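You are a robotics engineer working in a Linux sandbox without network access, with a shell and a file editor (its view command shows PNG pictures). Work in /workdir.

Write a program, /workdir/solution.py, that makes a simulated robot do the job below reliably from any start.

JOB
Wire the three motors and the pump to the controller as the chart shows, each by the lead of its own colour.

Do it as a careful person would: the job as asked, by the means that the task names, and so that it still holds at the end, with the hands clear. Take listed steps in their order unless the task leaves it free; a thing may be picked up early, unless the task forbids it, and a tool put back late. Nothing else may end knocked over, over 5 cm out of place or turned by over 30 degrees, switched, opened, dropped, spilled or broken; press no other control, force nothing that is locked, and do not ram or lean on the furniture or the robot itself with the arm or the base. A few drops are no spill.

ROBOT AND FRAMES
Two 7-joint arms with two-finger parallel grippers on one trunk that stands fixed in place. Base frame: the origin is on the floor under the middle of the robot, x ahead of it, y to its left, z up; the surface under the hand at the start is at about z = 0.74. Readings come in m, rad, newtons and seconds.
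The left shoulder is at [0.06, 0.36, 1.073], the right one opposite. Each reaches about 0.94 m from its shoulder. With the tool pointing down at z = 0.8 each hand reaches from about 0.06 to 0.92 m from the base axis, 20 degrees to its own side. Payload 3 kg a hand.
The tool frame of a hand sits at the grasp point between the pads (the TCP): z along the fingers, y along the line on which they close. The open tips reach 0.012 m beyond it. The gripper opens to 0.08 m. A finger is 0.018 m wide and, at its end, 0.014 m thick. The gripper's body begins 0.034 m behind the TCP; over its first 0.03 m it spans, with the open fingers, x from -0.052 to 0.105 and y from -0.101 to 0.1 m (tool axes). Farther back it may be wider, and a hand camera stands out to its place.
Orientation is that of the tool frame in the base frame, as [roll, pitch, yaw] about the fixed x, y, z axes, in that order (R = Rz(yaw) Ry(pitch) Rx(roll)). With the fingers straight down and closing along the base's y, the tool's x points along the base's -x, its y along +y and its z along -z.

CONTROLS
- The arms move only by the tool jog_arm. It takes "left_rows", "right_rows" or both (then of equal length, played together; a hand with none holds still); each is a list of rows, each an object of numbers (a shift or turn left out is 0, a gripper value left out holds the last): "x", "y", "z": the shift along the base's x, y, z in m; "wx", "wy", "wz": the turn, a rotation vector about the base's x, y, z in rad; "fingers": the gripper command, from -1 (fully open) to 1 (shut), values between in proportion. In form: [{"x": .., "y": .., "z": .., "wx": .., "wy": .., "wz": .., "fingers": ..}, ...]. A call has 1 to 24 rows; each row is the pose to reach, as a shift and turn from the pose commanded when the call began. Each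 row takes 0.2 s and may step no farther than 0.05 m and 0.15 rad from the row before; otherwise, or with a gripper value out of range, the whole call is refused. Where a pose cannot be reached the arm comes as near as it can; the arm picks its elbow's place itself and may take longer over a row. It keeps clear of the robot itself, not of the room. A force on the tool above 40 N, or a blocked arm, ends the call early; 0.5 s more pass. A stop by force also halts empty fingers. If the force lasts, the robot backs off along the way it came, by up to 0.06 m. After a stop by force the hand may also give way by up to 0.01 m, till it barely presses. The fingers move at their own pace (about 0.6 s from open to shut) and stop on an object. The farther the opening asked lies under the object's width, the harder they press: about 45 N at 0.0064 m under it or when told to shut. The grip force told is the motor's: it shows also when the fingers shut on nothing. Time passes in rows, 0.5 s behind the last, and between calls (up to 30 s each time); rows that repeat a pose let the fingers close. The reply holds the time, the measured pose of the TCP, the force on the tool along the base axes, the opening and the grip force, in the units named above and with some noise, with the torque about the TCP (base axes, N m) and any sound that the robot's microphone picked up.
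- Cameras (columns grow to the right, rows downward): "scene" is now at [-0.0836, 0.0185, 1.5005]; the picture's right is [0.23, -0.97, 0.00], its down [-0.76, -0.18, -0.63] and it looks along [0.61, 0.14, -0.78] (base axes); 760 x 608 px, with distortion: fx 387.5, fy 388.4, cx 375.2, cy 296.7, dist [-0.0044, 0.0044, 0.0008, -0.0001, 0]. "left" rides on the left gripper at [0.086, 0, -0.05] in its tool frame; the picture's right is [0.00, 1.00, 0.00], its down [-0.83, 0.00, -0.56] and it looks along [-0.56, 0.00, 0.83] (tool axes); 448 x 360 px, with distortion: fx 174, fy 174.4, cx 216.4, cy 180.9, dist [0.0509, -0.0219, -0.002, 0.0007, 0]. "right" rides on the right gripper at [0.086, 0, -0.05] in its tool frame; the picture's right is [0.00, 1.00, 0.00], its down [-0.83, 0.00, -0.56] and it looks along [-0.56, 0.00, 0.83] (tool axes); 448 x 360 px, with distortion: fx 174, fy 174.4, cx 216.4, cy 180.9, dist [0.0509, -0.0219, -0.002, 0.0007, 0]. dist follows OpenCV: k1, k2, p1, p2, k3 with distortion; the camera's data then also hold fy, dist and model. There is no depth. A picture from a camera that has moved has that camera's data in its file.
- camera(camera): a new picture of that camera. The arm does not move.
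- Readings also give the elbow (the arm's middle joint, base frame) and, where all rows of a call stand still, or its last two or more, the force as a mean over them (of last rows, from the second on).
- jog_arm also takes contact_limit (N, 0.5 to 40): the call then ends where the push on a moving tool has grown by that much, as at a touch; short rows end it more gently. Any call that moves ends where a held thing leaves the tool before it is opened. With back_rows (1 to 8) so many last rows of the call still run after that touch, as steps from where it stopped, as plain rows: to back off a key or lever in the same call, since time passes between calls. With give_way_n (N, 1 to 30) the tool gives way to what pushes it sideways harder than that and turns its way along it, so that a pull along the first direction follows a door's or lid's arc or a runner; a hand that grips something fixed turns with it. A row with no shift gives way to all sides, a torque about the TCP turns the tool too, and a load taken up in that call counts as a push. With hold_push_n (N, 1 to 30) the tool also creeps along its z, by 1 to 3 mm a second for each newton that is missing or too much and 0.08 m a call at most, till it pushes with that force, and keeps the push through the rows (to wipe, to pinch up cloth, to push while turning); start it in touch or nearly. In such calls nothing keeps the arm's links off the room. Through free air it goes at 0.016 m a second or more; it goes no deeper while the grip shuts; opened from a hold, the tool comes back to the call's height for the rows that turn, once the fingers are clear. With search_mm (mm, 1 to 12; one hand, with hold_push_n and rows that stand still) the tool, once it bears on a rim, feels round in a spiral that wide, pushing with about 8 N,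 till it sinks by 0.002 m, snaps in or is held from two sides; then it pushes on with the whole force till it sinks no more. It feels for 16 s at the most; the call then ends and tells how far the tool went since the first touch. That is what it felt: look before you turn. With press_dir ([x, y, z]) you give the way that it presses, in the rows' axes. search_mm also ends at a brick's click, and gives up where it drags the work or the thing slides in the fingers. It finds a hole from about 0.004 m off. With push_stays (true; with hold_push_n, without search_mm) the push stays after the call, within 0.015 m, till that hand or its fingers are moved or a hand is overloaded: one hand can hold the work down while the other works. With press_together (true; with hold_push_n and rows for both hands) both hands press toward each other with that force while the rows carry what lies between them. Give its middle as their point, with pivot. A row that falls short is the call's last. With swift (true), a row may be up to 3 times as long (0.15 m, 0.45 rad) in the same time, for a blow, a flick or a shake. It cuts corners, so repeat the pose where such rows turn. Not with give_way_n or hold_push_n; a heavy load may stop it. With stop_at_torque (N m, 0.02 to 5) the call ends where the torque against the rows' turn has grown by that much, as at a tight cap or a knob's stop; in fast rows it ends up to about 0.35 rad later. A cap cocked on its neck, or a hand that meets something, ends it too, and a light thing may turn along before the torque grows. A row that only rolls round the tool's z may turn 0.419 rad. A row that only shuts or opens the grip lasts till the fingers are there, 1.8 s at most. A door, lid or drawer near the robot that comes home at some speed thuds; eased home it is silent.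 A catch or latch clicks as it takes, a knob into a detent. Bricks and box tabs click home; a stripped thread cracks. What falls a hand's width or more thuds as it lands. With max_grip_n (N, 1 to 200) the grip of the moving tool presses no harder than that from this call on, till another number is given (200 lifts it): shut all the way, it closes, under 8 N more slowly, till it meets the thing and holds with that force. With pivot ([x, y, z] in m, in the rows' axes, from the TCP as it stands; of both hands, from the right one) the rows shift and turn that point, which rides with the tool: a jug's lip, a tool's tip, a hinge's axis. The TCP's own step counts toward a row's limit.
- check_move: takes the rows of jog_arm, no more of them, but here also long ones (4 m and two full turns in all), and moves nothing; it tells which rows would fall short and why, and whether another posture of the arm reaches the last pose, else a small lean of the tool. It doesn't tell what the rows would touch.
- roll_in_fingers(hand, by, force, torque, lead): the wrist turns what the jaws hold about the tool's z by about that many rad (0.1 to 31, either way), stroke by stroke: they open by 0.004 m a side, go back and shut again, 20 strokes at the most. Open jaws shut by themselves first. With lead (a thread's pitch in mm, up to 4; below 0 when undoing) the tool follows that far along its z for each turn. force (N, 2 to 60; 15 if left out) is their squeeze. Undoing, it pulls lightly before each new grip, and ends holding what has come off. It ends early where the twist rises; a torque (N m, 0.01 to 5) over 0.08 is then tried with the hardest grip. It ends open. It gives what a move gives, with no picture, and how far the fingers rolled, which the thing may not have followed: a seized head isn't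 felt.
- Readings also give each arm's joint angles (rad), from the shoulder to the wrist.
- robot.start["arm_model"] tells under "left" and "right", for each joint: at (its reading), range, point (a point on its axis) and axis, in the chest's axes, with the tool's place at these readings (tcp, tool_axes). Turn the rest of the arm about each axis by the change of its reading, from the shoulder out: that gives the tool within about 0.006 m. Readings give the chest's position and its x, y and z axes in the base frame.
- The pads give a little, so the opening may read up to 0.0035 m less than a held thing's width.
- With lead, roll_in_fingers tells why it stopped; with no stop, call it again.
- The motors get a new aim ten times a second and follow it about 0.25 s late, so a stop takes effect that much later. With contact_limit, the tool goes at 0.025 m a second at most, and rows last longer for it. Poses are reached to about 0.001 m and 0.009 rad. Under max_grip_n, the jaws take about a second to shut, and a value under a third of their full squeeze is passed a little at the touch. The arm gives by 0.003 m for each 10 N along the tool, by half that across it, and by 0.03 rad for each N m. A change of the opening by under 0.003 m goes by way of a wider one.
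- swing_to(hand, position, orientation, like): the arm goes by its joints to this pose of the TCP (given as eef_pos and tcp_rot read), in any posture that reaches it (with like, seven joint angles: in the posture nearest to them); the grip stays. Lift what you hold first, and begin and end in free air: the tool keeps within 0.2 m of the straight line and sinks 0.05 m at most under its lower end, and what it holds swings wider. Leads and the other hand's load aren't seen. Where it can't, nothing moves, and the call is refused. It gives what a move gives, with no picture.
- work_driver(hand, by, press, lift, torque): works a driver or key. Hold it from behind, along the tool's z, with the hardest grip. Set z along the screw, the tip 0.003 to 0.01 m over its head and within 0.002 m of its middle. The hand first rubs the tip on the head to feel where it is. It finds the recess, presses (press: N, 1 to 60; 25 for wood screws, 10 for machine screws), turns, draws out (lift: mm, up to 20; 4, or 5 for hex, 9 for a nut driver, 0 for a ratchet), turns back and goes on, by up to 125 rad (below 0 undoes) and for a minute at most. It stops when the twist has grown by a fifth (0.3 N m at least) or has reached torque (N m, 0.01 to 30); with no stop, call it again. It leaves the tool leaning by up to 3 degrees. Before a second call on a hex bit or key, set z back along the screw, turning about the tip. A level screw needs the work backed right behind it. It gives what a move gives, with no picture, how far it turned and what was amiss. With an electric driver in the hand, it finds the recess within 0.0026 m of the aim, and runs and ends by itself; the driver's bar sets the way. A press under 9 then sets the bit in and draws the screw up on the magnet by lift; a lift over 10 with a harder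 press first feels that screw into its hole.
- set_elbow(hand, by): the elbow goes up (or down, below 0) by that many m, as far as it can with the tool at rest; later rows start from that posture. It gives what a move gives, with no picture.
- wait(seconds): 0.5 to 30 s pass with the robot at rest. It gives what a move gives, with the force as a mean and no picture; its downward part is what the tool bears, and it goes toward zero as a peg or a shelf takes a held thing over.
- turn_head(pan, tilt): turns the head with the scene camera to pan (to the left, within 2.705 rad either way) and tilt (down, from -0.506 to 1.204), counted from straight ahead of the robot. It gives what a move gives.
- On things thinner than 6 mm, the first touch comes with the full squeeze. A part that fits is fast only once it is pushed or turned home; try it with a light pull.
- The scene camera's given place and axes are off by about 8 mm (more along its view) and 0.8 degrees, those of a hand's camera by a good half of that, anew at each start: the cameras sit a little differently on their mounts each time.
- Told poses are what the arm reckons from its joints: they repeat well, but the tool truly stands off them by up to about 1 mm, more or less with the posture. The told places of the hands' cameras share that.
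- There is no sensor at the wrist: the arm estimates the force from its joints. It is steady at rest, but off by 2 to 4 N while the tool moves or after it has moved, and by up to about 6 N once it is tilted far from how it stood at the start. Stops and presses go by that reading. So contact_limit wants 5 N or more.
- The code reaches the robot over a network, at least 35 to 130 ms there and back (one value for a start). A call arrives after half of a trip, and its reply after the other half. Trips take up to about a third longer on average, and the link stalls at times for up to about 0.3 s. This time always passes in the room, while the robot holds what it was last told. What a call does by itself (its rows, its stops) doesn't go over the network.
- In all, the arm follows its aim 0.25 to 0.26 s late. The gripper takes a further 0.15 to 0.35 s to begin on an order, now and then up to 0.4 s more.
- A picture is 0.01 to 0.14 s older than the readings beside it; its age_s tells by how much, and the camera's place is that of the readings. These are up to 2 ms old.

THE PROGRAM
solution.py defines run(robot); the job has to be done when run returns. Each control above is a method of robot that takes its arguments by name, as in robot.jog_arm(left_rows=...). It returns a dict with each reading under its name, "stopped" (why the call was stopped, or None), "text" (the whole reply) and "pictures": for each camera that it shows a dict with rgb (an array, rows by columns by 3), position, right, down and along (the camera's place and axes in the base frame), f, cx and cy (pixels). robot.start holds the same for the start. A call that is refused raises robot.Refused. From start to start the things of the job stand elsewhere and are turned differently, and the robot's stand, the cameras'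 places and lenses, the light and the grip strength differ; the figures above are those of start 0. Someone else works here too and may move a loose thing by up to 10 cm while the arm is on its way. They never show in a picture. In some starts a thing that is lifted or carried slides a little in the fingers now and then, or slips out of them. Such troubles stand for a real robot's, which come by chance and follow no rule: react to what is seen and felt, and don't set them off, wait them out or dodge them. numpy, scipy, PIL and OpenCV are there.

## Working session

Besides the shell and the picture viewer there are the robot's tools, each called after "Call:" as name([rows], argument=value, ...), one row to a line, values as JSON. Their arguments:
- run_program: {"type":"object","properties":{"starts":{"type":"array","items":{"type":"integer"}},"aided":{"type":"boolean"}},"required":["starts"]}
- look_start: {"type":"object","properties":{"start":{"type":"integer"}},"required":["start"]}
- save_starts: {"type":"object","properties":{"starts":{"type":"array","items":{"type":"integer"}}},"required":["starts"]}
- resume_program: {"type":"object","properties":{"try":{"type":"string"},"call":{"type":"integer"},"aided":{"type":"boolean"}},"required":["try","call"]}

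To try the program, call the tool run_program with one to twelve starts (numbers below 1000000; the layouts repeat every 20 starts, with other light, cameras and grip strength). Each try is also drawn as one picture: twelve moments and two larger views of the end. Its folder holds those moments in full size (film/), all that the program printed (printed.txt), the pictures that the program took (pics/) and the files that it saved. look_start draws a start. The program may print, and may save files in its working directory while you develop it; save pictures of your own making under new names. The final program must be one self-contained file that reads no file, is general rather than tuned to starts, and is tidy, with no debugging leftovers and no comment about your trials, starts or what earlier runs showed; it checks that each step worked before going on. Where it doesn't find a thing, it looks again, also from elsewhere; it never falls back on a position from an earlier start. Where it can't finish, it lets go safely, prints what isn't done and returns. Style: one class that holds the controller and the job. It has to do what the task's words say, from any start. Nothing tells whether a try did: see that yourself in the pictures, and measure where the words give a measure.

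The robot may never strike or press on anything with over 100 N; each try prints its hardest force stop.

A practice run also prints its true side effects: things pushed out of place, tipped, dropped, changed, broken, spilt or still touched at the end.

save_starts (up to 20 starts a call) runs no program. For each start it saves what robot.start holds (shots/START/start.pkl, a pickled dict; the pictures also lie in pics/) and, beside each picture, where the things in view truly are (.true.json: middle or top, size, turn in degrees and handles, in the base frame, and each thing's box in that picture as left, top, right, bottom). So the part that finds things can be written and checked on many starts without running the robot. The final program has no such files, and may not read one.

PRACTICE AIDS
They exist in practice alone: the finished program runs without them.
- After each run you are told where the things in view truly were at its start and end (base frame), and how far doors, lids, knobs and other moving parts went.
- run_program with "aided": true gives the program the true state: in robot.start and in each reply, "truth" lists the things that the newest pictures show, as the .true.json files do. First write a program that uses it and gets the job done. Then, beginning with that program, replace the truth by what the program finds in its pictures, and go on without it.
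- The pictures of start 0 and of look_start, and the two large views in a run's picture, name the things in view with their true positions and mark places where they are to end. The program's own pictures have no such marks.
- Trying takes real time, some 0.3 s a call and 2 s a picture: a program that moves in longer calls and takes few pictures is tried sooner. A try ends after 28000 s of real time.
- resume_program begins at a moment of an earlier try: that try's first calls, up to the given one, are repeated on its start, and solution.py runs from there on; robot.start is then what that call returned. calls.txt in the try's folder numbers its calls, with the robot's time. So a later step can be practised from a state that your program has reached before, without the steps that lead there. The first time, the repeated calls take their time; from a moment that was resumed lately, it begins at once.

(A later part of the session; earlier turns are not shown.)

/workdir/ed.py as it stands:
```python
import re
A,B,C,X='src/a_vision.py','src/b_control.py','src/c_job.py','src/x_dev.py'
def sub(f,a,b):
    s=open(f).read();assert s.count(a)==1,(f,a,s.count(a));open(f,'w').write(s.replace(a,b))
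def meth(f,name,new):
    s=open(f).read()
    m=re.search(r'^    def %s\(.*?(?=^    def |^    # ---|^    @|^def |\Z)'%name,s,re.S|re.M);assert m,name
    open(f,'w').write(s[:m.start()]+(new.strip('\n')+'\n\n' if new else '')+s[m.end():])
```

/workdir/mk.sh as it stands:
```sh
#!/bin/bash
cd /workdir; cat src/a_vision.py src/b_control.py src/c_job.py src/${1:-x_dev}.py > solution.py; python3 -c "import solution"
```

```bash
cd /workdir && cat src/a_vision.py
```

```text
"""Wire the three motors and the pump to the controller, each by the lead of its own colour.

The chart joins every device to the controller socket of the same colour. The program
measures the eight sockets with the hand cameras, calibrating these on the way, and then
takes the plugs one at a time: look, grasp, check the grasp, push home until it snaps.
A plug that cannot be grasped squarely where it lies is first laid where it can. At the
end every socket is inspected, and a plug that does not look seated is pressed in again.

A tool pose is the array [x, y, z, yaw, tilt]: at yaw 0 the hand's camera looks along the
base's x, and a positive tilt swings the fingertips ahead. A plug's own x points along its
nose and its y across its width. Lengths are in metres and angles in radians.
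"""
import itertools
from contextlib import suppress
from functools import partial
from operator import attrgetter
from types import SimpleNamespace as Record

import cv2
import numpy as np
from scipy.optimize import least_squares
from scipy.spatial.distance import cdist
from scipy.spatial.transform import Rotation

COLOURS = ("red", "blue", "yellow", "green")
SIDE = {"left": 1, "right": -1}
UP = np.array([0.0, 0.0, 1.0])
ORIGIN = Record(centre=np.zeros(3), axes=np.eye(3))

# The parts, as boxes given by their lowest and highest corner.
BODY = np.array([[-0.012, -0.009, -0.007], [0.012, 0.009, 0.007]])
NOSE = np.array([[0.012, -0.006, -0.003], [0.021, 0.006, 0.003]])
BOOT = np.array([[-0.021, -0.003, -0.003], [-0.012, 0.003, 0.003]])
TAIL = np.array([[-0.08, -0.006, -0.005], [-0.012, 0.006, 0.003]])
FRAME = np.array([[0.0, -0.0131, -0.0111], [0.0, 0.0131, 0.0111]])
SEATED = np.array([[-0.045, -0.009, -0.007], [0.0, 0.009, 0.007]])
DEVICES = np.array([[[-0.012, -0.33, 0.0], [0.3, 0.33, 0.006]], [[0.0, -0.32, 0.0], [0.3, 0.32, 0.075]],
                    [[0.0, -0.09, 0.0], [0.3, 0.09, 0.086]], [[0.045, -0.32, 0.0], [0.3, 0.32, 0.096]],
                    [[0.085, -1.0, 0.0], [0.3, 1.0, 1.0]]])
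WORK_AREA = np.array([[-0.32, -0.4, 0.007], [0.0, 0.5, 0.007]])
FINGER_FRONT = np.array([0.009, 0.0, 0.0])
BENCH_Z = 0.74
SOCKET_HEIGHT = 0.045
LOOK_HEIGHT = 0.095
LEAD_LENGTH = 0.5
WOOD = np.array([1.0, 0.83, 0.60])
COVER_AJAR, COVER_HOME = 0.75, 1.1  # see mouth_cover

# Limits on the work with any one lead.
PATIENCE = 5  # fruitless steps before stronger measures are taken
STEPS_PER_TURN = 10  # steps before the other leads get their turn
STEPS_PER_INSPECTION = 6
MOST_STEPS = 20
MOST_LIFTS = 3


# ---------------------------------------------------------------- geometry

def wrapped(angle):
    return (angle + np.pi) % (2 * np.pi) - np.pi


def heading(yaw):
    return np.array([np.cos(yaw), np.sin(yaw), 0.0])


def yaw_of(vector):
    return np.arctan2(vector[1], vector[0])


def turned(yaw, pitch=0.0, roll=0.0):
    return Rotation.from_euler("xyz", [roll, pitch, yaw]).as_matrix()


def tool_axes(pose):
    return turned(pose[3], -pose[4]) * [-1, 1, -1]


def shifted(pose, shift):
    return np.r_[pose[:3] + shift, pose[3:]]


def corners(box):
    return np.array(list(itertools.product(*box.T)))


def in_world(thing, points):
    return thing.centre + points @ thing.axes.T


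def in_frame(thing, points):
    return (points - thing.centre) @ thing.axes


def nudged(thing, change):
    """A copy of a thing, shifted and turned by six numbers in its own axes."""
    axes = thing.axes @ Rotation.from_rotvec(change[3:]).as_matrix()
    return Record(**{**vars(thing), "centre": in_world(thing, change[:3]), "axes": axes})


def carried(thing, old, new):
    """A copy of a thing that rode along while a frame went from its old place to a new one."""
    return Record(**{**vars(thing), "centre": in_world(new, in_frame(old, thing.centre)),
                     "axes": new.axes @ old.axes.T @ thing.axes})


def pitch_between(one, other):
    return Rotation.from_matrix(one.axes.T @ other.axes).as_rotvec()[1]


def apart(one, other):
    return np.linalg.norm(one.centre - other.centre)


def bend_of(plug):
    """About where the lead of a lying plug doubles back."""
    return plug.centre - LEAD_LENGTH / 2 * heading(plug.yaw)


def box_distance(box, points):
    return np.linalg.norm(points - np.clip(points, box[0], box[1]), axis=-1)


def lattice(box, spacing):
    """Points that fill a box."""
    ticks = [np.linspace(a, b, int(np.ceil((b - a) / spacing)) + 1) for a, b in np.transpose(box)]
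    return np.stack(np.meshgrid(*ticks, indexing="ij"), -1).reshape(-1, 3)


# ---------------------------------------------------------------- pictures

def camera_frame(picture):
    axes = np.transpose([picture["right"], picture["down"], picture["along"]])
    return Record(centre=np.array(picture["position"], float), axes=Rotation.from_matrix(axes).as_matrix())


def project(view, points):
    seen = in_frame(view, points)
    depth = np.maximum(seen[..., 2], 1e-3)
    x, y = np.clip(seen[..., 0] / depth, -5, 5), np.clip(seen[..., 1] / depth, -5, 5)
    r2 = np.minimum(x * x + y * y, 3.0)
    k1, k2, p1, p2, k3 = view.dist
    gain = 1 + r2 * (k1 + r2 * (k2 + r2 * k3))
    bent = np.stack([x * gain + 2 * p1 * x * y + p2 * (r2 + 2 * x * x),
                     y * gain + 2 * p2 * x * y + p1 * (r2 + 2 * y * y)], -1)
    return bent * np.diag(view.matrix)[:2] + view.matrix[:2, 2]


def ray(view, pixel):
    flat = cv2.undistortPoints(np.array([[pixel]], float), view.matrix, view.dist).ravel()
    return view.axes @ np.r_[flat, 1.0]


def sample(image, pixels):
    """The image's values at a two-dimensional array of pixels; 0 outside it."""
    return cv2.remap(image, pixels.astype(np.float32), None, cv2.INTER_LINEAR)


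def ramp(value, zero, one):
    return np.clip((value - zero) / (one - zero), 0, 1)


def disc(size):
    return cv2.getStructuringElement(cv2.MORPH_ELLIPSE, (size, size))


def wood_colour(rgb):
    """The colour of the bench in a picture."""
    hue, sat, value = cv2.split(cv2.cvtColor(rgb, cv2.COLOR_RGB2HSV))
    wooden = (hue > 20) & (hue < 50) & (sat > 0.27) & (sat < 0.6) & (value > 0.25)
    return np.median(rgb[wooden], axis=0) if wooden.sum() > 500 else 0.55 * WOOD


def colour_layers(rgb):
    """How much each pixel looks like a lead, the bench, a pale nose or a dark part."""
    hue, sat, value = cv2.split(cv2.cvtColor(cv2.GaussianBlur(rgb, (0, 0), 0.7), cv2.COLOR_RGB2HSV))
    value = value / float(wood_colour(rgb)[0])

    def near(middle, span):
        return ramp(np.abs((hue - middle + 180) % 360 - 180), span + 4, span - 4)

    vivid = ramp(sat * value, 0.07, 0.15)
    layers = {"red": np.minimum(near(357, 18), ramp(sat, 0.38, 0.52)),
              "blue": np.minimum(near(222, 28), ramp(sat, 0.28, 0.44)),
              "green": np.minimum(near(132, 45), ramp(sat, 0.26, 0.42)),
              "yellow": np.minimum(near(47, 12), ramp(sat * hue / 60, 0.36, 0.48))}
    layers = {colour: np.minimum(layer, vivid) for colour, layer in layers.items()}
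    layers["lead"] = np.max(list(layers.values()), axis=0)
    plain = 1 - layers["lead"]
    layers["rich"] = ramp(sat, 0.5, 0.6) * vivid
    layers["pale"] = ramp(sat, 0.33, 0.18) * ramp(value, 0.45, 0.7)
    layers["dark"] = ramp(value, 0.7, 0.45) * plain
    layers["wood"] = near(35, 16) * ramp(sat, 0.15, 0.25) * ramp(value, 0.3, 0.42) * plain
    layers["seen"] = np.ones_like(plain)
    return layers


def silhouette(view, thing, shape, grow):
    """A mask of the picture where a convex part of a thing is, grown by so many pixels."""
    pixels = np.int32(np.round(8 * project(view, in_world(thing, shape))))
    mask = cv2.fillConvexPoly(np.zeros(view.rgb.shape[:2], np.uint8), cv2.convexHull(pixels), 1, shift=3)
    return np.float32(cv2.dilate(mask, np.ones((2 * grow + 1,) * 2, np.uint8)))


def outline(view, thing, shape):
    """Evenly spaced points on a convex part's outline, and its normals there in the picture."""
    pixels = project(view, in_world(thing, shape))
    hull = cv2.convexHull(np.float32(pixels), returnPoints=False).ravel()
    hull = np.r_[hull, hull[0]]
    edges = np.diff(pixels[hull], axis=0)
    lengths = np.linalg.norm(edges, axis=1) + 1e-9
    marks = np.r_[0, np.cumsum(lengths)]
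    stops = np.linspace(0, marks[-1], int(np.clip(marks[-1] / 2, 8, 80)) + 2)[1:-1]
    points = np.transpose([np.interp(stops, marks, column) for column in shape[hull].T])
    normals = edges[:, ::-1] * [1, -1] / lengths[:, None]
    return points, normals[np.searchsorted(marks, stops) - 1]


def outline_hits(view, thing, shape, layer, reach, hidden=None):
    """Where a layer of the picture has the edge that belongs to each point of an outline."""
    points, normals = outline(view, thing, shape)
    start = project(view, in_world(thing, points))
    shown = np.ones(len(start), bool) if hidden is None else sample(hidden, start[None])[0] < 0.5

    def across(image, steps):
        return sample(image, start[:, None] + steps[..., None] * normals[:, None])

    steps = np.arange(-reach, reach + 1.5, 0.25)
    inside = across(view.layers[layer], steps[None]) > 0.5
    gaps = np.where(inside[:, :-1] & ~inside[:, 1:], np.abs(steps[:-1] - 0.5), np.inf)
    offsets = steps[gaps.argmin(1)] - 0.25
    for _ in range(3):
        window = offsets[:, None] + np.linspace(-2, 2, 17)
        profile = across(view.rgb, window)
        outer = profile[:, -3:].mean(1, keepdims=True)
        contrast = profile[:, :3].mean(1, keepdims=True) - outer
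        filled = ((profile - outer) * contrast).sum(2) / ((contrast ** 2).sum(2) + 1e-6)
        offsets = offsets + 4.25 * (np.clip(filled, 0, 1).mean(1) - 0.5)
    hits = start + offsets[:, None] * normals
    found = shown & np.isfinite(gaps.min(1)) & (np.abs(offsets) < reach)
    found &= across(view.layers["seen"], window).min(1) > 0.99
    return Record(points=points[found], normals=normals[found], pixels=hits[found], tried=shown.sum())


def edge_misses(view, thing, hits):
    return ((project(view, in_world(thing, hits.points)) - hits.pixels) * hits.normals).sum(1)


def tempered(misses, scale):
    """Residuals in which outliers count for little."""
    return np.sign(misses) * np.sqrt(np.log1p((misses / scale) ** 2))


def plug_shapes():
    """The plug's rounded body, its nose and its tapering boot as sets of points."""
    rounding = np.array([way for way in itertools.product((-1, 0, 1), repeat=3) if any(way)])
    rounding = 0.0012 * rounding / np.linalg.norm(rounding, axis=1, keepdims=True)
    body = (corners(BODY - 0.0012 * np.sign(BODY))[:, None] + rounding).reshape(-1, 3)
    boot = [[x, radius * np.cos(angle), radius * np.sin(angle)]
            for x, radius in ((-0.012, 0.0038), (-0.021, 0.0026)) for angle in np.radians(range(0, 360, 30))]
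    return body, corners(NOSE), np.array(boot)


def fit_plug(view, plug, freedom, roll=0.0):
    """Move a plug, rolled so far in its frame, until its outlines fit the picture; `fit` is the share that does."""
    change, freedom = np.zeros(6), np.array(freedom)
    body, nose, boot = (shape @ turned(0, 0, roll).T for shape in plug_shapes())
    parts = [(boot, "dark"), (body, plug.colour), (nose, "pale")]
    if in_frame(plug, view.centre)[0] > 0:
        parts.reverse()

    def misses(change, all_hits):
        moved = nudged(plug, change * freedom)
        return np.concatenate([edge_misses(view, moved, hits) for hits in all_hits])

    for reach in (5, 3, 1.5):
        moved = nudged(plug, change * freedom)
        all_hits, nearer = [], np.zeros_like(view.layers["seen"])
        for shape, layer in parts:
            all_hits.append(outline_hits(view, moved, shape, layer, reach, hidden=nearer))
            nearer += silhouette(view, moved, shape, 1)
        change = least_squares(lambda x: np.r_[tempered(misses(x, all_hits), reach / 2), x], change).x
    fitted = nudged(plug, change * freedom)
    fitted.fit = (np.abs(misses(change, all_hits)) < 0.8).sum() / sum(hits.tried for hits in all_hits)
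    return fitted


def mouth_cover(view, plug):
    """The strength of colour over a socket's mouth as a share of its frame's.

    A plug that is home hides the dark mouth and gives more than 1; one that is ajar shows a
    little of its pale nose and gives less.
    """
    def chroma(left, up, width, height):
        patch = lattice([[0, -width / 2, -height / 2], [0, width / 2, height / 2]], 0.001) + [BODY[1, 0], left, up]
        return sample(strength, project(view, in_world(plug, patch[None])))

    strength = np.ptp(view.rgb, axis=2) * view.layers[plug.colour]
    frame = np.median([chroma(left, 0, 0.003, 0.016) for left in (0.0105, -0.0105)])
    mouth = min(chroma(left, up, 0.006, 0.002).mean() for left in (0.003, 0, -0.003) for up in (0.002, 0, -0.002))
    return mouth / (frame + 0.01)


def plug_stencil(axes, sight, size):
    """Weights on the lead, pale and dark layers that a plug leaves in a millimetre plan."""
    def shadow(box):
        points = corners(box) @ axes.T
        flat = (points - np.outer(points[:, 2] / sight[2], sight))[:, 1::-1] * 1000 + size // 2
        image = np.zeros((size, size), np.uint8)
        return cv2.fillConvexPoly(image, cv2.convexHull(np.int32(np.round(flat * 8))), 1, shift=3) > 0

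    body, nose, boot = shadow(BODY - 0.0004 * np.sign(BODY)), shadow(NOSE), shadow(BOOT)
    if axes[:, 0] @ sight < 0:
        body, boot = body & ~nose, boot & ~body
    else:
        body, nose = body & ~boot, nose & ~body
    rim = (cv2.dilate(np.uint8(body), np.ones((7, 7), np.uint8)) > 0) & ~body
    return np.dstack([body / body.sum() - 0.5 * rim / rim.sum(),
                      0.5 * (nose - 0.5 * boot) / max(nose.sum(), 50),
                      0.3 * (boot - 0.2 * nose) / max(boot.sum(), 30)]).astype(np.float32)


def plan_of(view, colour, grid):
    """A lead's own, the pale and the dark layer on a millimetre grid, bridged under other cables."""
    pixels = project(view, grid)
    own, pale, dark, lead = (sample(view.layers[name], pixels) for name in (colour, "pale", "dark", "lead"))
    crossed = cv2.dilate(lead - own, disc(31)) * cv2.dilate(sample(view.layers["rich"], pixels), disc(3))
    bridged = cv2.morphologyEx(own, cv2.MORPH_CLOSE, disc(17)) * np.maximum(crossed, cv2.dilate(lead - own, disc(5)))
    veiled = 0.45 * cv2.morphologyEx(lead - own, cv2.MORPH_TOPHAT, disc(11))
    return np.dstack([np.max([own, bridged, veiled], axis=0), pale, dark])


def match_plug(view, colour, near, span):
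    """The lying plug that best explains the picture within span millimetres of a point."""
    size = 65
    ticks = np.arange(-(size // 2) - span, size // 2 + span + 1) / 1000
    grid = near + np.stack(np.meshgrid(ticks, ticks, [0.0], indexing="ij"), -1)[:, :, 0]
    plan = plan_of(view, colour, grid)

    def best_at(yaw):
        scores = cv2.matchTemplate(plan, plug_stencil(turned(yaw), near - view.centre, size), cv2.TM_CCORR)
        _, score, _, (column, row) = cv2.minMaxLoc(scores)
        return Record(colour=colour, centre=grid[row + size // 2, column + size // 2], axes=turned(yaw),
                      yaw=wrapped(yaw), score=score, view=view)

    rough = max(map(best_at, np.radians(np.arange(0, 360, 12))), key=attrgetter("score"))
    return max(map(best_at, rough.yaw + np.radians(np.arange(-8, 9, 2))), key=attrgetter("score"))


def find_plugs(view, grid):
    """The plugs that lie within a millimetre grid of points at their height."""
    plugs = []
    for colour in COLOURS:
        mask = np.uint8(plan_of(view, colour, grid)[..., 0] > 0.5)
        thickness = cv2.distanceTransform(np.pad(mask, 1), cv2.DIST_L2, 5)[1:-1, 1:-1].copy()
        for _ in range(5):
            _, thickest, _, (column, row) = cv2.minMaxLoc(thickness)
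            if thickest < 4.2:
                break
            cv2.circle(thickness, (column, row), 15, 0, -1)
            plugs.append(match_plug(view, colour, grid[row, column], 10))
    return plugs


def cable_runs(view, colour, grid):
    """Straight stretches of a cable that lie clear of other leads, each given as if a plug lay there."""
    pixels = project(view, grid - 0.004 * UP)
    own = grid[sample(view.layers[colour], pixels) > 0.5]
    others = grid[sample(view.layers["lead"] - view.layers[colour], pixels) > 0.5]
    runs = []
    for point in own[::15]:
        near = own[np.linalg.norm(own - point, axis=1) < 0.015]
        crowd = np.sum(np.linalg.norm(others - point, axis=1) < 0.015)
        _, spread, ways = np.linalg.svd((near - near.mean(0)) / np.sqrt(len(near)), full_matrices=False)
        if len(near) > 60 and crowd < 5 and spread[1] < min(0.0035, spread[0] / 2):
            yaw = yaw_of(ways[0])
            runs.append(Record(colour=colour, centre=near.mean(0), axes=turned(yaw), yaw=yaw, view=view))
    return runs


def stray_cables(plug):
    """The leads in the plug's picture, less the plug itself and the cable right behind it."""
    own = sum(silhouette(plug.view, plug, corners(box), 3) for box in (BODY, TAIL))
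    return plug.view.layers["lead"] - plug.view.layers[plug.colour] * np.minimum(own, 1)


def find_crossings(view, grid):
    """The places on a millimetre grid where one lead's cable hides a piece of another's."""
    pixels = project(view, grid - 0.004 * UP)
    plans = {colour: sample(view.layers[colour], pixels) for colour in COLOURS}
    crossings = []
    for lower in COLOURS:
        lead = np.uint8(plans[lower] > 0.4)
        cable = np.uint8(lead > cv2.dilate(cv2.erode(lead, disc(13)), disc(21)))
        contours = cv2.findContours(cable, cv2.RETR_EXTERNAL, cv2.CHAIN_APPROX_NONE)[0]
        for one, other in itertools.combinations([contour[:, 0] for contour in contours if len(contour) > 30], 2):
            gaps = cdist(one, other)
            i, j = np.unravel_index(gaps.argmin(), gaps.shape)
            between = np.linspace(one[i], other[j], 25)[None, 5:-5]
            crossings += [Record(upper=upper, lower=lower, centre=sample(grid, between)[0].mean(0)) for upper in COLOURS
                          if upper != lower and gaps[i, j] < 35 and sample(plans[upper], between).max() > 0.45]
    return crossings


def frame_blobs(view):
    """Coloured patches of a socket's size on a dark face."""
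    blobs = []
    for colour in COLOURS:
        mask = np.uint8(view.layers[colour] > 0.5)
        for contour in cv2.findContours(mask, cv2.RETR_EXTERNAL, cv2.CHAIN_APPROX_NONE)[0]:
            if len(contour) < 12:
                continue
            patch = cv2.fillConvexPoly(np.zeros_like(mask), cv2.convexHull(contour), 1)
            rim = cv2.dilate(patch, np.ones((7, 7), np.uint8)) > cv2.dilate(patch, np.ones((3, 3), np.uint8))
            pixel = np.argwhere(patch).mean(0)[::-1]
            sight = ray(view, pixel)
            if view.layers["dark"][rim].mean() < 0.7 or sight[2] > -0.05:
                continue
            centre = view.centre + sight * (BENCH_Z + SOCKET_HEIGHT - view.centre[2]) / sight[2]
            expected = cv2.convexHull(np.float32(project(view, centre + corners(FRAME))))
            shared = cv2.intersectConvexConvex(expected, np.float32(cv2.convexHull(contour)))[0]
            if shared > 0.35 * max(cv2.contourArea(expected), patch.sum()):
                blobs.append(Record(colour=colour, centre=centre, pixel=pixel))
    return blobs


def between_fingers(views, tool):
    """The pixel midway between the open fingertips, whose edges stand still in all of a hand's pictures.

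    The tool frame belongs to the last picture.
    """
    slopes = [np.hypot(*np.gradient(view.rgb, axis=(0, 1))).sum(2) for view in views]
    strip = FINGER_FRONT + lattice([[0, -0.0625, -0.015], [0, 0.0625, 0.015]], 0.0005).reshape(251, -1, 3)
    edges = sample(np.float32(np.percentile(slopes, 25, axis=0)), project(views[-1], in_world(tool, strip)))
    shift = max(range(-40, 41), key=lambda rows: (edges * np.roll(edges[::-1], rows, axis=0)).sum())
    return project(views[-1], in_world(tool, FINGER_FRONT + [0, 0.0005 * shift / 2, 0]))


def adjust(views, tool, sockets):
    """Solve for a camera's error on its mount and for the sockets' places together."""
    middle = between_fingers(views, tool)
    freedom = np.r_[[0.003] * 3, [0.006] * 3, [0.03] * 3 * len(sockets)]

    def state(x):
        x = x * freedom
        return ([nudged(view, x[:6]) for view in views],
                [nudged(socket, np.r_[shift, 0, 0, 0]) for socket, shift in zip(sockets, x[6:].reshape(-1, 3))])

    def blob_residuals(x, pairs):
        cameras, frames = state(x)
        misses = [project(cameras[i], frames[j].centre) - pixel for i, j, pixel in pairs]
        return np.r_[6 * tempered(np.ravel(misses), 4.0), x]

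    def edge_residuals(x, pairs):
        cameras, frames = state(x)
        misses = [tempered(edge_misses(cameras[i], frames[j], hits), 0.6) for i, j, hits in pairs]
        aside = project(cameras[-1], in_world(tool, FINGER_FRONT)) - middle
        return np.concatenate(misses + [x, 10 * aside[:1]])

    pairs = [(i, j, blob.pixel) for i, view in enumerate(views) for blob in frame_blobs(view)
             for j, socket in enumerate(sockets)
             if blob.colour == socket.colour and np.linalg.norm(blob.centre - socket.centre) < 0.08]
    x = least_squares(blob_residuals, np.zeros(len(freedom)), args=(pairs,)).x
    for reach in (3, 1.5):
        cameras, frames = state(x)
        pairs = [(i, j, outline_hits(camera, frame, corners(FRAME), frame.colour, reach))
                 for i, camera in enumerate(cameras) for j, frame in enumerate(frames)
                 if np.linalg.norm(frame.centre - camera.centre) < 0.33]
        pairs = [(i, j, hits) for i, j, hits in pairs if len(hits.points) > 0.6 * hits.tried]
        x = least_squares(edge_residuals, x, args=(pairs,), max_nfev=15).x
    sightings = [sum(j == index for _, j, _ in pairs) for index in range(len(sockets))]
    return (x * freedom)[:6], [frame.centre for frame in state(x)[1]], sightings
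```

```bash
cd /workdir && python3 - <<'E'
from ed import *
sub(A,'''A plug that cannot be grasped squarely where it lies is first laid where it can. At the
end every socket is inspected, and a plug that does not look seated is pressed in again.
''','''A plug that cannot be grasped squarely where it lies is first laid where it can, and one
that lies rolled on its edge is turned over with the help of the other hand. At the end
every socket is inspected, and a plug that does not look seated is pressed in again.
''')
E
./mk.sh z_run && awk 'length>120' solution.py | wc -l && wc -l solution.py && cat q.sh && python3 - <<'E'
import ast,re,collections
s=open('/workdir/solution.py').read()
t=ast.parse(s)
names=[n.name for n in ast.walk(t) if isinstance(n,(ast.FunctionDef,ast.ClassDef))]
names+=[x.id for n in t.body if isinstance(n,ast.Assign) for tg in n.targets for x in ast.walk(tg) if isinstance(x,ast.Name)]
names+=[a.asname or a.name for n in t.body if isinstance(n,(ast.Import,ast.ImportFrom)) for a in n.names]
for n in names:
    if len(re.findall(r'\b'+n+r'\b',s))<2: print('unused',n)
for f in ast.walk(t):
    if isinstance(f,ast.FunctionDef):
        st={x.id for x in ast.walk(f) if isinstance(x,ast.Name) and isinstance(x.ctx,ast.Store)}|{a.arg for a in f.args.args}
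        ld={x.id for x in ast.walk(f) if isinstance(x,ast.Name) and isinstance(x.ctx,ast.Load)}
        if st-ld-{'_'}: print(f.name,st-ld)
attrs=collections.Counter(re.findall(r'self\.(\w+)',s));print([a for a,c in attrs.items() if c==1 and 'def '+a not in s])
E
```

```text
0
1524 solution.py
#!/bin/bash
# short report: only the unusual lines of each run of a batch
for d in runs/$1_start*; do f=$d/printed.txt; echo "== ${d#runs/} steps $(grep -c ' S ' $f) layouts $(grep -c layout $f) lays $(grep -c ' lay ' $f) $(grep ' end' $f)"; grep -E "FAILED|TURN|PULL|NOLIFT|13\.[0-9]$|UNSOUND|AIM|UNPLUG|MISSING|~|Not done|Error|rror" $f | sed 's/  *$//' | cut -c1-150 | head -${2:-12}; done
unused __init__
[]
```

Call:
run_program(starts=[241,242,243,244,245,246,249,252,253,256,257,258])

```text
start 241: the program ran to its end; ended at 579 s after 341 calls; force stops 0; side effects: none; picture: runs/064_start241/film.png
truly, at the start (base frame, m): red lead middle [0.529, 0.239, 0.743]; red plug middle [0.438, 0.119, 0.747], turned 144.0 degrees; red plug middle [0.48, 0.115, 0.747], turned 147.0 degrees; blue lead middle [0.59, -0.251, 0.742]; blue plug middle [0.54, -0.117, 0.747], turned 11.0 degrees; blue plug middle [0.583, -0.108, 0.747], turned 11.0 degrees; yellow lead middle [0.613, 0.182, 0.742]; yellow plug middle [0.607, 0.039, 0.747], turned -176.0 degrees; yellow plug middle [0.65, 0.045, 0.747], turned -171.0 degrees; green lead middle [0.496, -0.109, 0.742]; green plug middle [0.441, 0.023, 0.747], turned 14.0 degrees; green plug middle [0.483, 0.034, 0.747], turned 14.0 degrees
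truly, at the end (base frame, m): red lead middle [0.551, 0.167, 0.759]; red plug middle [0.668, 0.027, 0.785], turned -89.0 degrees; red plug middle [0.668, 0.3, 0.785], turned -89.0 degrees; blue lead middle [0.54, 0.074, 0.758]; blue plug middle [0.668, 0.19, 0.785], turned -90.0 degrees; blue plug middle [0.668, -0.044, 0.785], turned -91.0 degrees; yellow lead middle [0.54, -0.055, 0.759]; yellow plug middle [0.668, -0.17, 0.785], turned -90.0 degrees; yellow plug middle [0.668, 0.064, 0.785], turned -90.0 degrees; green lead middle [0.546, -0.144, 0.758]; green plug middle [0.668, -0.008, 0.785], turned -89.0 degrees; green plug middle [0.668, -0.28, 0.785], turned -90.0 degrees

start 242: the program ran to its end; ended at 684 s after 379 calls; force stops 0; side effects: none; picture: runs/064_start242/film.png
truly, at the start (base frame, m): red lead middle [0.432, 0.356, 0.742]; red plug middle [0.447, 0.214, 0.747], turned -165.0 degrees; red plug middle [0.49, 0.225, 0.747], turned -165.0 degrees; blue lead middle [0.515, -0.139, 0.742]; blue plug middle [0.568, -0.006, 0.747], turned -31.0 degrees; blue plug middle [0.606, -0.029, 0.747], turned -31.0 degrees; yellow lead middle [0.624, 0.32, 0.742]; yellow plug middle [0.561, 0.198, 0.747], turned 149.0 degrees; yellow plug middle [0.598, 0.176, 0.747], turned 149.0 degrees; green lead middle [0.492, -0.051, 0.742]; green plug middle [0.534, 0.086, 0.747], turned -26.0 degrees; green plug middle [0.574, 0.067, 0.747], turned -26.0 degrees
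truly, at the end (base frame, m): red lead middle [0.547, 0.215, 0.757]; red plug middle [0.668, 0.078, 0.785], turned -90.0 degrees; red plug middle [0.668, 0.35, 0.785], turned -90.0 degrees; blue lead middle [0.54, 0.125, 0.76]; blue plug middle [0.668, 0.24, 0.786], turned -90.0 degrees; blue plug middle [0.668, 0.006, 0.786], turned -90.0 degrees; yellow lead middle [0.541, -0.011, 0.757]; yellow plug middle [0.668, -0.12, 0.785], turned -90.0 degrees; yellow plug middle [0.668, 0.114, 0.785], turned -89.0 degrees; green lead middle [0.546, -0.092, 0.759]; green plug middle [0.668, 0.042, 0.785], turned -90.0 degrees; green plug middle [0.668, -0.23, 0.785], turned -91.0 degrees

start 243: the program ran to its end; ended at 639 s after 365 calls; force stops 0; side effects: none; picture: runs/064_start243/film.png
truly, at the start (base frame, m): red lead middle [0.547, 0.168, 0.742]; red plug middle [0.565, 0.026, 0.747], turned -164.0 degrees; red plug middle [0.607, 0.038, 0.747], turned -164.0 degrees; blue lead middle [0.692, -0.201, 0.742]; blue plug middle [0.654, -0.066, 0.747], turned 6.0 degrees; blue plug middle [0.697, -0.055, 0.747], turned 0.0 degrees; yellow lead middle [0.713, 0.227, 0.742]; yellow plug middle [0.684, 0.094, 0.747], turned 164.0 degrees; yellow plug middle [0.726, 0.082, 0.747], turned 164.0 degrees; green lead middle [0.614, -0.223, 0.742]; green plug middle [0.567, -0.084, 0.747], turned 12.0 degrees; green plug middle [0.611, -0.084, 0.747], turned 2.0 degrees
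truly, at the end (base frame, m): red lead middle [0.651, 0.102, 0.755]; red plug middle [0.768, -0.023, 0.785], turned -87.0 degrees; red plug middle [0.768, 0.25, 0.785], turned -90.0 degrees; blue lead middle [0.642, 0.02, 0.756]; blue plug middle [0.768, 0.14, 0.785], turned -89.0 degrees; blue plug middle [0.768, -0.094, 0.785], turned -89.0 degrees; yellow lead middle [0.663, -0.07, 0.765]; yellow plug middle [0.767, 0.014, 0.784], turned -90.0 degrees; yellow plug middle [0.768, -0.22, 0.786], turned -90.0 degrees; green lead middle [0.646, -0.194, 0.758]; green plug middle [0.768, -0.058, 0.784], turned -90.0 degrees; green plug middle [0.768, -0.33, 0.785], turned -90.0 degrees

start 244: the program ran to its end; ended at 548 s after 337 calls; force stops 0; side effects: none; picture: runs/064_start244/film.png
truly, at the start (base frame, m): red lead middle [0.411, 0.21, 0.742]; red plug middle [0.399, 0.067, 0.747], turned -176.0 degrees; red plug middle [0.443, 0.071, 0.747], turned -176.0 degrees; blue lead middle [0.551, -0.102, 0.742]; blue plug middle [0.536, 0.041, 0.747], turned -3.0 degrees; blue plug middle [0.58, 0.038, 0.747], turned -3.0 degrees; yellow lead middle [0.578, 0.304, 0.742]; yellow plug middle [0.514, 0.183, 0.747], turned 148.0 degrees; yellow plug middle [0.552, 0.16, 0.747], turned 148.0 degrees; green lead middle [0.483, -0.168, 0.742]; green plug middle [0.419, -0.04, 0.747], turned 19.0 degrees; green plug middle [0.461, -0.026, 0.747], turned 19.0 degrees
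truly, at the end (base frame, m): red lead middle [0.496, 0.214, 0.758]; red plug middle [0.617, 0.078, 0.785], turned -91.0 degrees; red plug middle [0.618, 0.349, 0.785], turned -89.0 degrees; blue lead middle [0.49, 0.132, 0.758]; blue plug middle [0.618, 0.24, 0.785], turned -90.0 degrees; blue plug middle [0.618, 0.007, 0.785], turned -93.0 degrees; yellow lead middle [0.517, -0.017, 0.766]; yellow plug middle [0.618, -0.12, 0.785], turned -90.0 degrees; yellow plug middle [0.618, 0.114, 0.785], turned -90.0 degrees; green lead middle [0.496, -0.093, 0.761]; green plug middle [0.618, 0.042, 0.786], turned -90.0 degrees; green plug middle [0.618, -0.23, 0.785], turned -91.0 degrees

start 245: the program ran to its end; ended at 610 s after 340 calls; force stops 0; side effects: none; picture: runs/064_start245/film.png
truly, at the start (base frame, m): red lead middle [0.575, 0.36, 0.742]; red plug middle [0.506, 0.235, 0.747], turned 160.0 degrees; red plug middle [0.547, 0.22, 0.747], turned 160.0 degrees; blue lead middle [0.653, -0.221, 0.742]; blue plug middle [0.63, -0.08, 0.747], turned 0.0 degrees; blue plug middle [0.674, -0.08, 0.747], turned 0.0 degrees; yellow lead middle [0.667, 0.263, 0.742]; yellow plug middle [0.636, 0.124, 0.747], turned 176.0 degrees; yellow plug middle [0.68, 0.121, 0.747], turned 176.0 degrees; green lead middle [0.507, -0.222, 0.742]; green plug middle [0.491, -0.08, 0.747], turned -2.0 degrees; green plug middle [0.535, -0.082, 0.747], turned -2.0 degrees
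truly, at the end (base frame, m): red lead middle [0.596, 0.215, 0.761]; red plug middle [0.718, 0.078, 0.785], turned -90.0 degrees; red plug middle [0.718, 0.35, 0.785], turned -90.0 degrees; blue lead middle [0.591, 0.122, 0.756]; blue plug middle [0.718, 0.24, 0.785], turned -90.0 degrees; blue plug middle [0.718, 0.006, 0.785], turned -91.0 degrees; yellow lead middle [0.591, -0.003, 0.757]; yellow plug middle [0.718, -0.12, 0.785], turned -90.0 degrees; yellow plug middle [0.718, 0.114, 0.786], turned -90.0 degrees; green lead middle [0.596, -0.094, 0.758]; green plug middle [0.718, 0.042, 0.785], turned -89.0 degrees; green plug middle [0.718, -0.23, 0.785], turned -91.0 degrees

start 246: the program ran to its end; ended at 577 s after 356 calls; force stops 0; side effects: none; picture: runs/064_start246/film.png
truly, at the start (base frame, m): red lead middle [0.547, 0.169, 0.742]; red plug middle [0.547, 0.026, 0.747], turned -171.0 degrees; red plug middle [0.591, 0.033, 0.747], turned -171.0 degrees; blue lead middle [0.733, -0.224, 0.742]; blue plug middle [0.679, -0.092, 0.747], turned 13.0 degrees; blue plug middle [0.722, -0.081, 0.747], turned 13.0 degrees; yellow lead middle [0.737, 0.311, 0.742]; yellow plug middle [0.69, 0.176, 0.747], turned 170.0 degrees; yellow plug middle [0.733, 0.168, 0.747], turned 170.0 degrees; green lead middle [0.579, -0.172, 0.742]; green plug middle [0.59, -0.029, 0.747], turned -13.0 degrees; green plug middle [0.633, -0.039, 0.747], turned -13.0 degrees
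truly, at the end (base frame, m): red lead middle [0.646, 0.158, 0.758]; red plug middle [0.768, 0.028, 0.785], turned -90.0 degrees; red plug middle [0.768, 0.3, 0.785], turned -89.0 degrees; blue lead middle [0.641, 0.074, 0.759]; blue plug middle [0.767, 0.19, 0.786], turned -90.0 degrees; blue plug middle [0.768, -0.044, 0.786], turned -90.0 degrees; yellow lead middle [0.64, -0.047, 0.759]; yellow plug middle [0.768, -0.17, 0.785], turned -90.0 degrees; yellow plug middle [0.768, 0.064, 0.785], turned -90.0 degrees; green lead middle [0.646, -0.143, 0.759]; green plug middle [0.768, -0.009, 0.785], turned -89.0 degrees; green plug middle [0.768, -0.28, 0.785], turned -91.0 degrees

start 249: the program ran to its end; ended at 620 s after 358 calls; force stops 0; side effects: none; picture: runs/064_start249/film.png
truly, at the start (base frame, m): red lead middle [0.464, 0.285, 0.742]; red plug middle [0.461, 0.142, 0.747], turned -173.0 degrees; red plug middle [0.505, 0.148, 0.747], turned -173.0 degrees; blue lead middle [0.647, -0.168, 0.742]; blue plug middle [0.598, -0.044, 0.747], turned 30.0 degrees; blue plug middle [0.636, -0.023, 0.747], turned 30.0 degrees; yellow lead middle [0.609, 0.305, 0.742]; yellow plug middle [0.576, 0.166, 0.747], turned 175.0 degrees; yellow plug middle [0.62, 0.162, 0.747], turned 175.0 degrees; green lead middle [0.564, -0.082, 0.742]; green plug middle [0.538, 0.04, 0.747], turned 32.0 degrees; green plug middle [0.575, 0.063, 0.747], turned 31.0 degrees
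truly, at the end (base frame, m): red lead middle [0.546, 0.213, 0.761]; red plug middle [0.668, 0.078, 0.786], turned -91.0 degrees; red plug middle [0.668, 0.35, 0.785], turned -89.0 degrees; blue lead middle [0.542, 0.131, 0.758]; blue plug middle [0.668, 0.24, 0.785], turned -89.0 degrees; blue plug middle [0.668, 0.006, 0.785], turned -90.0 degrees; yellow lead middle [0.542, -0.017, 0.756]; yellow plug middle [0.668, -0.12, 0.785], turned -90.0 degrees; yellow plug middle [0.668, 0.114, 0.785], turned -89.0 degrees; green lead middle [0.568, -0.094, 0.761]; green plug middle [0.668, -0.23, 0.785], turned -91.0 degrees; green plug middle [0.668, 0.042, 0.785], turned -90.0 degrees

start 252: the program ran to its end; ended at 627 s after 326 calls; force stops 0; side effects: none; picture: runs/064_start252/film.png
truly, at the start (base frame, m): red lead middle [0.317, 0.286, 0.742]; red plug middle [0.369, 0.153, 0.747], turned -150.0 degrees; red plug middle [0.407, 0.175, 0.747], turned -150.0 degrees; blue lead middle [0.412, -0.198, 0.742]; blue plug middle [0.459, -0.063, 0.747], turned -28.0 degrees; blue plug middle [0.498, -0.084, 0.747], turned -28.0 degrees; yellow lead middle [0.445, 0.206, 0.742]; yellow plug middle [0.438, 0.063, 0.747], turned -174.0 degrees; yellow plug middle [0.482, 0.068, 0.747], turned -174.0 degrees; green lead middle [0.384, -0.124, 0.743]; green plug middle [0.416, -0.002, 0.747], turned 3.0 degrees; green plug middle [0.46, 0.001, 0.747], turned 3.0 degrees; wiring chart middle [0.9, -0.055, 0.873], turned -74.0 degrees
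truly, at the end (base frame, m): red lead middle [0.447, 0.166, 0.757]; red plug middle [0.568, 0.028, 0.786], turned -90.0 degrees; red plug middle [0.568, 0.3, 0.785], turned -90.0 degrees; blue lead middle [0.44, 0.076, 0.76]; blue plug middle [0.568, 0.19, 0.785], turned -90.0 degrees; blue plug middle [0.568, -0.044, 0.786], turned -90.0 degrees; yellow lead middle [0.44, -0.053, 0.758]; yellow plug middle [0.568, -0.17, 0.785], turned -90.0 degrees; yellow plug middle [0.568, 0.064, 0.785], turned -89.0 degrees; green lead middle [0.446, -0.126, 0.759]; green plug middle [0.567, -0.009, 0.785], turned -88.0 degrees; green plug middle [0.568, -0.28, 0.785], turned -91.0 degrees

start 253: the program ran to its end; ended at 610 s after 326 calls; force stops 0; side effects: none; picture: runs/064_start253/film.png
truly, at the start (base frame, m): red lead middle [0.457, 0.27, 0.742]; red plug middle [0.447, 0.127, 0.747], turned -175.0 degrees; red plug middle [0.49, 0.131, 0.747], turned -175.0 degrees; blue lead middle [0.603, -0.155, 0.742]; blue plug middle [0.545, -0.031, 0.747], turned 28.0 degrees; blue plug middle [0.584, -0.01, 0.747], turned 28.0 degrees; yellow lead middle [0.544, 0.205, 0.742]; yellow plug middle [0.501, 0.065, 0.747], turned -172.0 degrees; yellow plug middle [0.545, 0.071, 0.747], turned -172.0 degrees; green lead middle [0.404, -0.161, 0.74]; green plug middle [0.444, -0.024, 0.747], turned -25.0 degrees; green plug middle [0.484, -0.043, 0.747], turned -25.0 degrees
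truly, at the end (base frame, m): red lead middle [0.548, 0.214, 0.757]; red plug middle [0.668, 0.077, 0.785], turned -88.0 degrees; red plug middle [0.668, 0.35, 0.785], turned -90.0 degrees; blue lead middle [0.542, 0.132, 0.757]; blue plug middle [0.668, 0.24, 0.785], turned -90.0 degrees; blue plug middle [0.668, 0.006, 0.785], turned -91.0 degrees; yellow lead middle [0.541, 0.006, 0.757]; yellow plug middle [0.668, -0.12, 0.785], turned -90.0 degrees; yellow plug middle [0.668, 0.114, 0.784], turned -90.0 degrees; green lead middle [0.546, -0.094, 0.757]; green plug middle [0.668, 0.042, 0.785], turned -90.0 degrees; green plug middle [0.668, -0.23, 0.785], turned -90.0 degrees

start 256: the program ran to its end; ended at 649 s after 367 calls; force stops 0; side effects: none; picture: runs/064_start256/film.png
truly, at the start (base frame, m): red lead middle [0.473, 0.138, 0.742]; red plug middle [0.513, 0.001, 0.747], turned -155.0 degrees; red plug middle [0.553, 0.02, 0.747], turned -155.0 degrees; blue lead middle [0.609, -0.249, 0.742]; blue plug middle [0.644, -0.11, 0.747], turned -23.0 degrees; blue plug middle [0.684, -0.127, 0.747], turned -23.0 degrees; yellow lead middle [0.677, 0.211, 0.742]; yellow plug middle [0.642, 0.072, 0.747], turned 175.0 degrees; yellow plug middle [0.686, 0.068, 0.747], turned 175.0 degrees; green lead middle [0.481, -0.304, 0.742]; green plug middle [0.527, -0.168, 0.747], turned -28.0 degrees; green plug middle [0.566, -0.189, 0.747], turned -28.0 degrees
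truly, at the end (base frame, m): red lead middle [0.598, 0.113, 0.754]; red plug middle [0.718, -0.022, 0.785], turned -90.0 degrees; red plug middle [0.718, 0.25, 0.785], turned -90.0 degrees; blue lead middle [0.591, 0.024, 0.755]; blue plug middle [0.718, 0.14, 0.785], turned -90.0 degrees; blue plug middle [0.718, -0.093, 0.785], turned -92.0 degrees; yellow lead middle [0.589, -0.105, 0.758]; yellow plug middle [0.718, -0.22, 0.785], turned -90.0 degrees; yellow plug middle [0.718, 0.014, 0.784], turned -90.0 degrees; green lead middle [0.596, -0.195, 0.756]; green plug middle [0.718, -0.058, 0.784], turned -90.0 degrees; green plug middle [0.718, -0.33, 0.785], turned -90.0 degrees

start 257: the program ran to its end; ended at 606 s after 329 calls; force stops 0; side effects: none; picture: runs/064_start257/film.png
truly, at the start (base frame, m): red lead middle [0.312, 0.215, 0.742]; red plug middle [0.347, 0.076, 0.747], turned -157.0 degrees; red plug middle [0.387, 0.093, 0.747], turned -157.0 degrees; blue lead middle [0.43, -0.265, 0.742]; blue plug middle [0.455, -0.124, 0.747], turned -19.0 degrees; blue plug middle [0.496, -0.138, 0.747], turned -19.0 degrees; yellow lead middle [0.515, 0.121, 0.742]; yellow plug middle [0.461, -0.005, 0.747], turned 154.0 degrees; yellow plug middle [0.5, -0.024, 0.747], turned 154.0 degrees; green lead middle [0.394, -0.152, 0.742]; green plug middle [0.368, -0.021, 0.747], turned 19.0 degrees; green plug middle [0.409, -0.007, 0.747], turned 19.0 degrees; wiring chart middle [0.821, -0.093, 0.873], turned -91.0 degrees
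truly, at the end (base frame, m): red lead middle [0.447, 0.116, 0.756]; red plug middle [0.568, -0.022, 0.785], turned -90.0 degrees; red plug middle [0.568, 0.25, 0.785], turned -89.0 degrees; blue lead middle [0.44, 0.026, 0.758]; blue plug middle [0.568, 0.14, 0.785], turned -90.0 degrees; blue plug middle [0.568, -0.094, 0.785], turned -90.0 degrees; yellow lead middle [0.441, -0.113, 0.756]; yellow plug middle [0.568, -0.22, 0.785], turned -90.0 degrees; yellow plug middle [0.567, 0.014, 0.784], turned -90.0 degrees; green lead middle [0.447, -0.186, 0.758]; green plug middle [0.567, -0.059, 0.784], turned -88.0 degrees; green plug middle [0.568, -0.33, 0.785], turned -91.0 degrees; nylon roller middle [0.665, 0.68, 0.756], turned -90.0 degrees; nylon roller middle [0.665, 0.72, 0.756], turned -90.0 degrees

start 258: the program ran to its end; ended at 697 s after 399 calls; force stops 0; side effects: none; picture: runs/064_start258/film.png
truly, at the start (base frame, m): red lead middle [0.503, 0.119, 0.742]; red plug middle [0.513, -0.023, 0.747], turned -167.0 degrees; red plug middle [0.556, -0.013, 0.747], turned -167.0 degrees; blue lead middle [0.663, -0.311, 0.742]; blue plug middle [0.604, -0.188, 0.747], turned 29.0 degrees; blue plug middle [0.642, -0.167, 0.747], turned 29.0 degrees; yellow lead middle [0.696, 0.082, 0.742]; yellow plug middle [0.643, -0.041, 0.747], turned 149.0 degrees; yellow plug middle [0.681, -0.064, 0.747], turned 149.0 degrees; green lead middle [0.506, -0.316, 0.742]; green plug middle [0.495, -0.174, 0.747], turned -4.0 degrees; green plug middle [0.539, -0.177, 0.747], turned -4.0 degrees
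truly, at the end (base frame, m): red lead middle [0.597, 0.065, 0.759]; red plug middle [0.718, -0.072, 0.785], turned -89.0 degrees; red plug middle [0.718, 0.2, 0.785], turned -89.0 degrees; blue lead middle [0.593, -0.014, 0.756]; blue plug middle [0.718, 0.09, 0.785], turned -90.0 degrees; blue plug middle [0.718, -0.144, 0.785], turned -91.0 degrees; yellow lead middle [0.592, -0.168, 0.759]; yellow plug middle [0.718, -0.27, 0.785], turned -90.0 degrees; yellow plug middle [0.718, -0.036, 0.785], turned -90.0 degrees; green lead middle [0.596, -0.243, 0.76]; green plug middle [0.718, -0.108, 0.785], turned -90.0 degrees; green plug middle [0.718, -0.38, 0.785], turned -91.0 degrees
```

View /workdir/runs/064_start257/film.png

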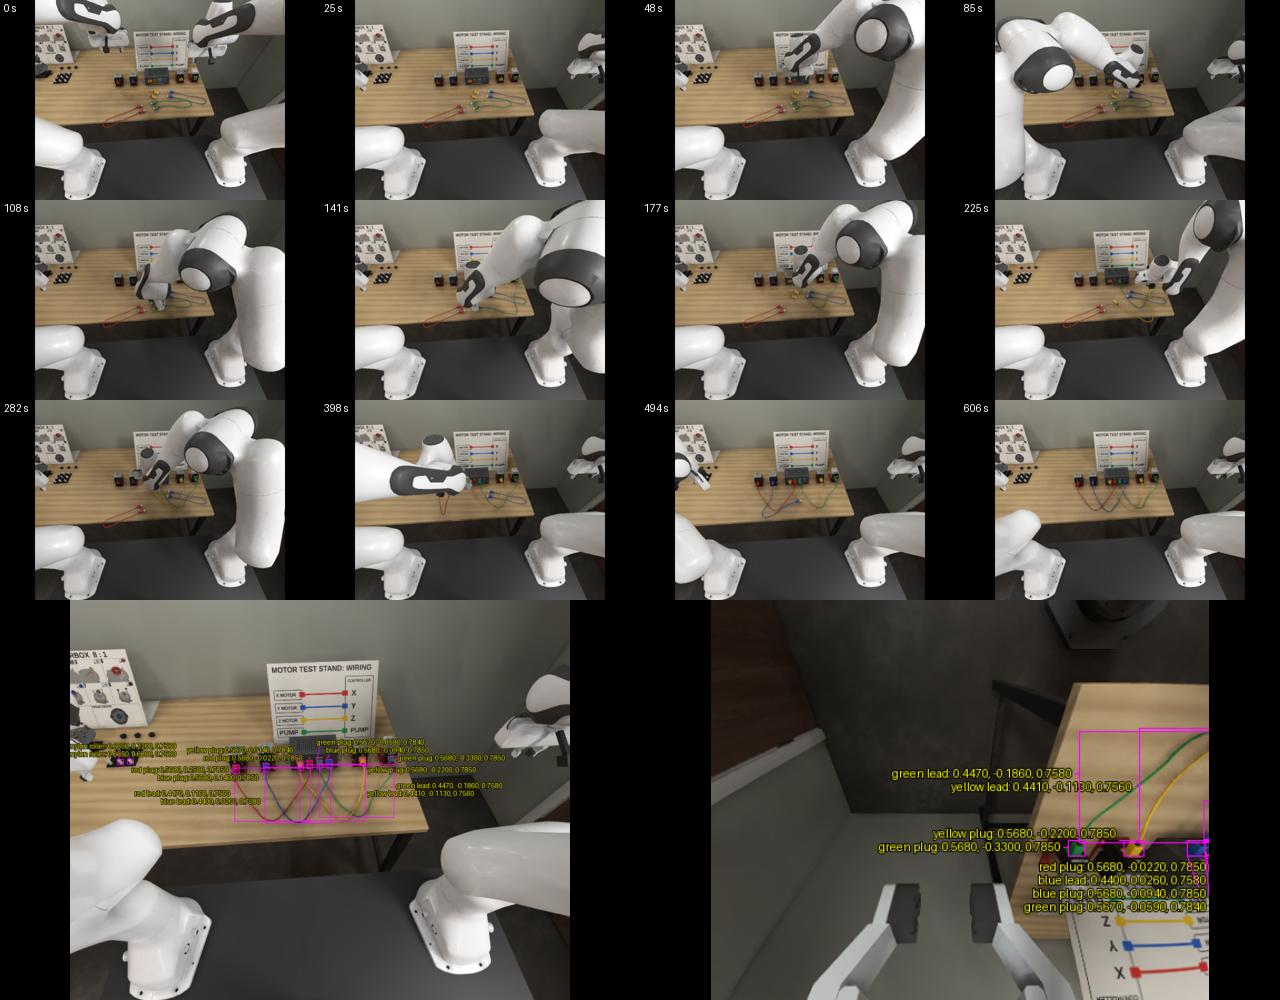

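```bash
cd /workdir && ls runs/064_start257 && wc -c runs/064_*/printed.txt | tail -13 && sed -n 60,66p runs/064_start257/calls.txt | cut -c1-260; grep -l -i -E "thud|heard" runs/064_*/calls.txt | head
```

```text
calls.txt
film
film.png
pics
printed.txt
solution.py
0 runs/064_start241/printed.txt
0 runs/064_start242/printed.txt
0 runs/064_start243/printed.txt
0 runs/064_start244/printed.txt
0 runs/064_start245/printed.txt
0 runs/064_start246/printed.txt
0 runs/064_start249/printed.txt
0 runs/064_start252/printed.txt
0 runs/064_start253/printed.txt
0 runs/064_start256/printed.txt
0 runs/064_start257/printed.txt
0 runs/064_start258/printed.txt
0 total
60 79.6 s jog_arm
61 80.7 s wait
62 80.8 s camera
63 83.4 s jog_arm
64 84.5 s wait
65 84.6 s camera
66 88.4 s jog_arm
```

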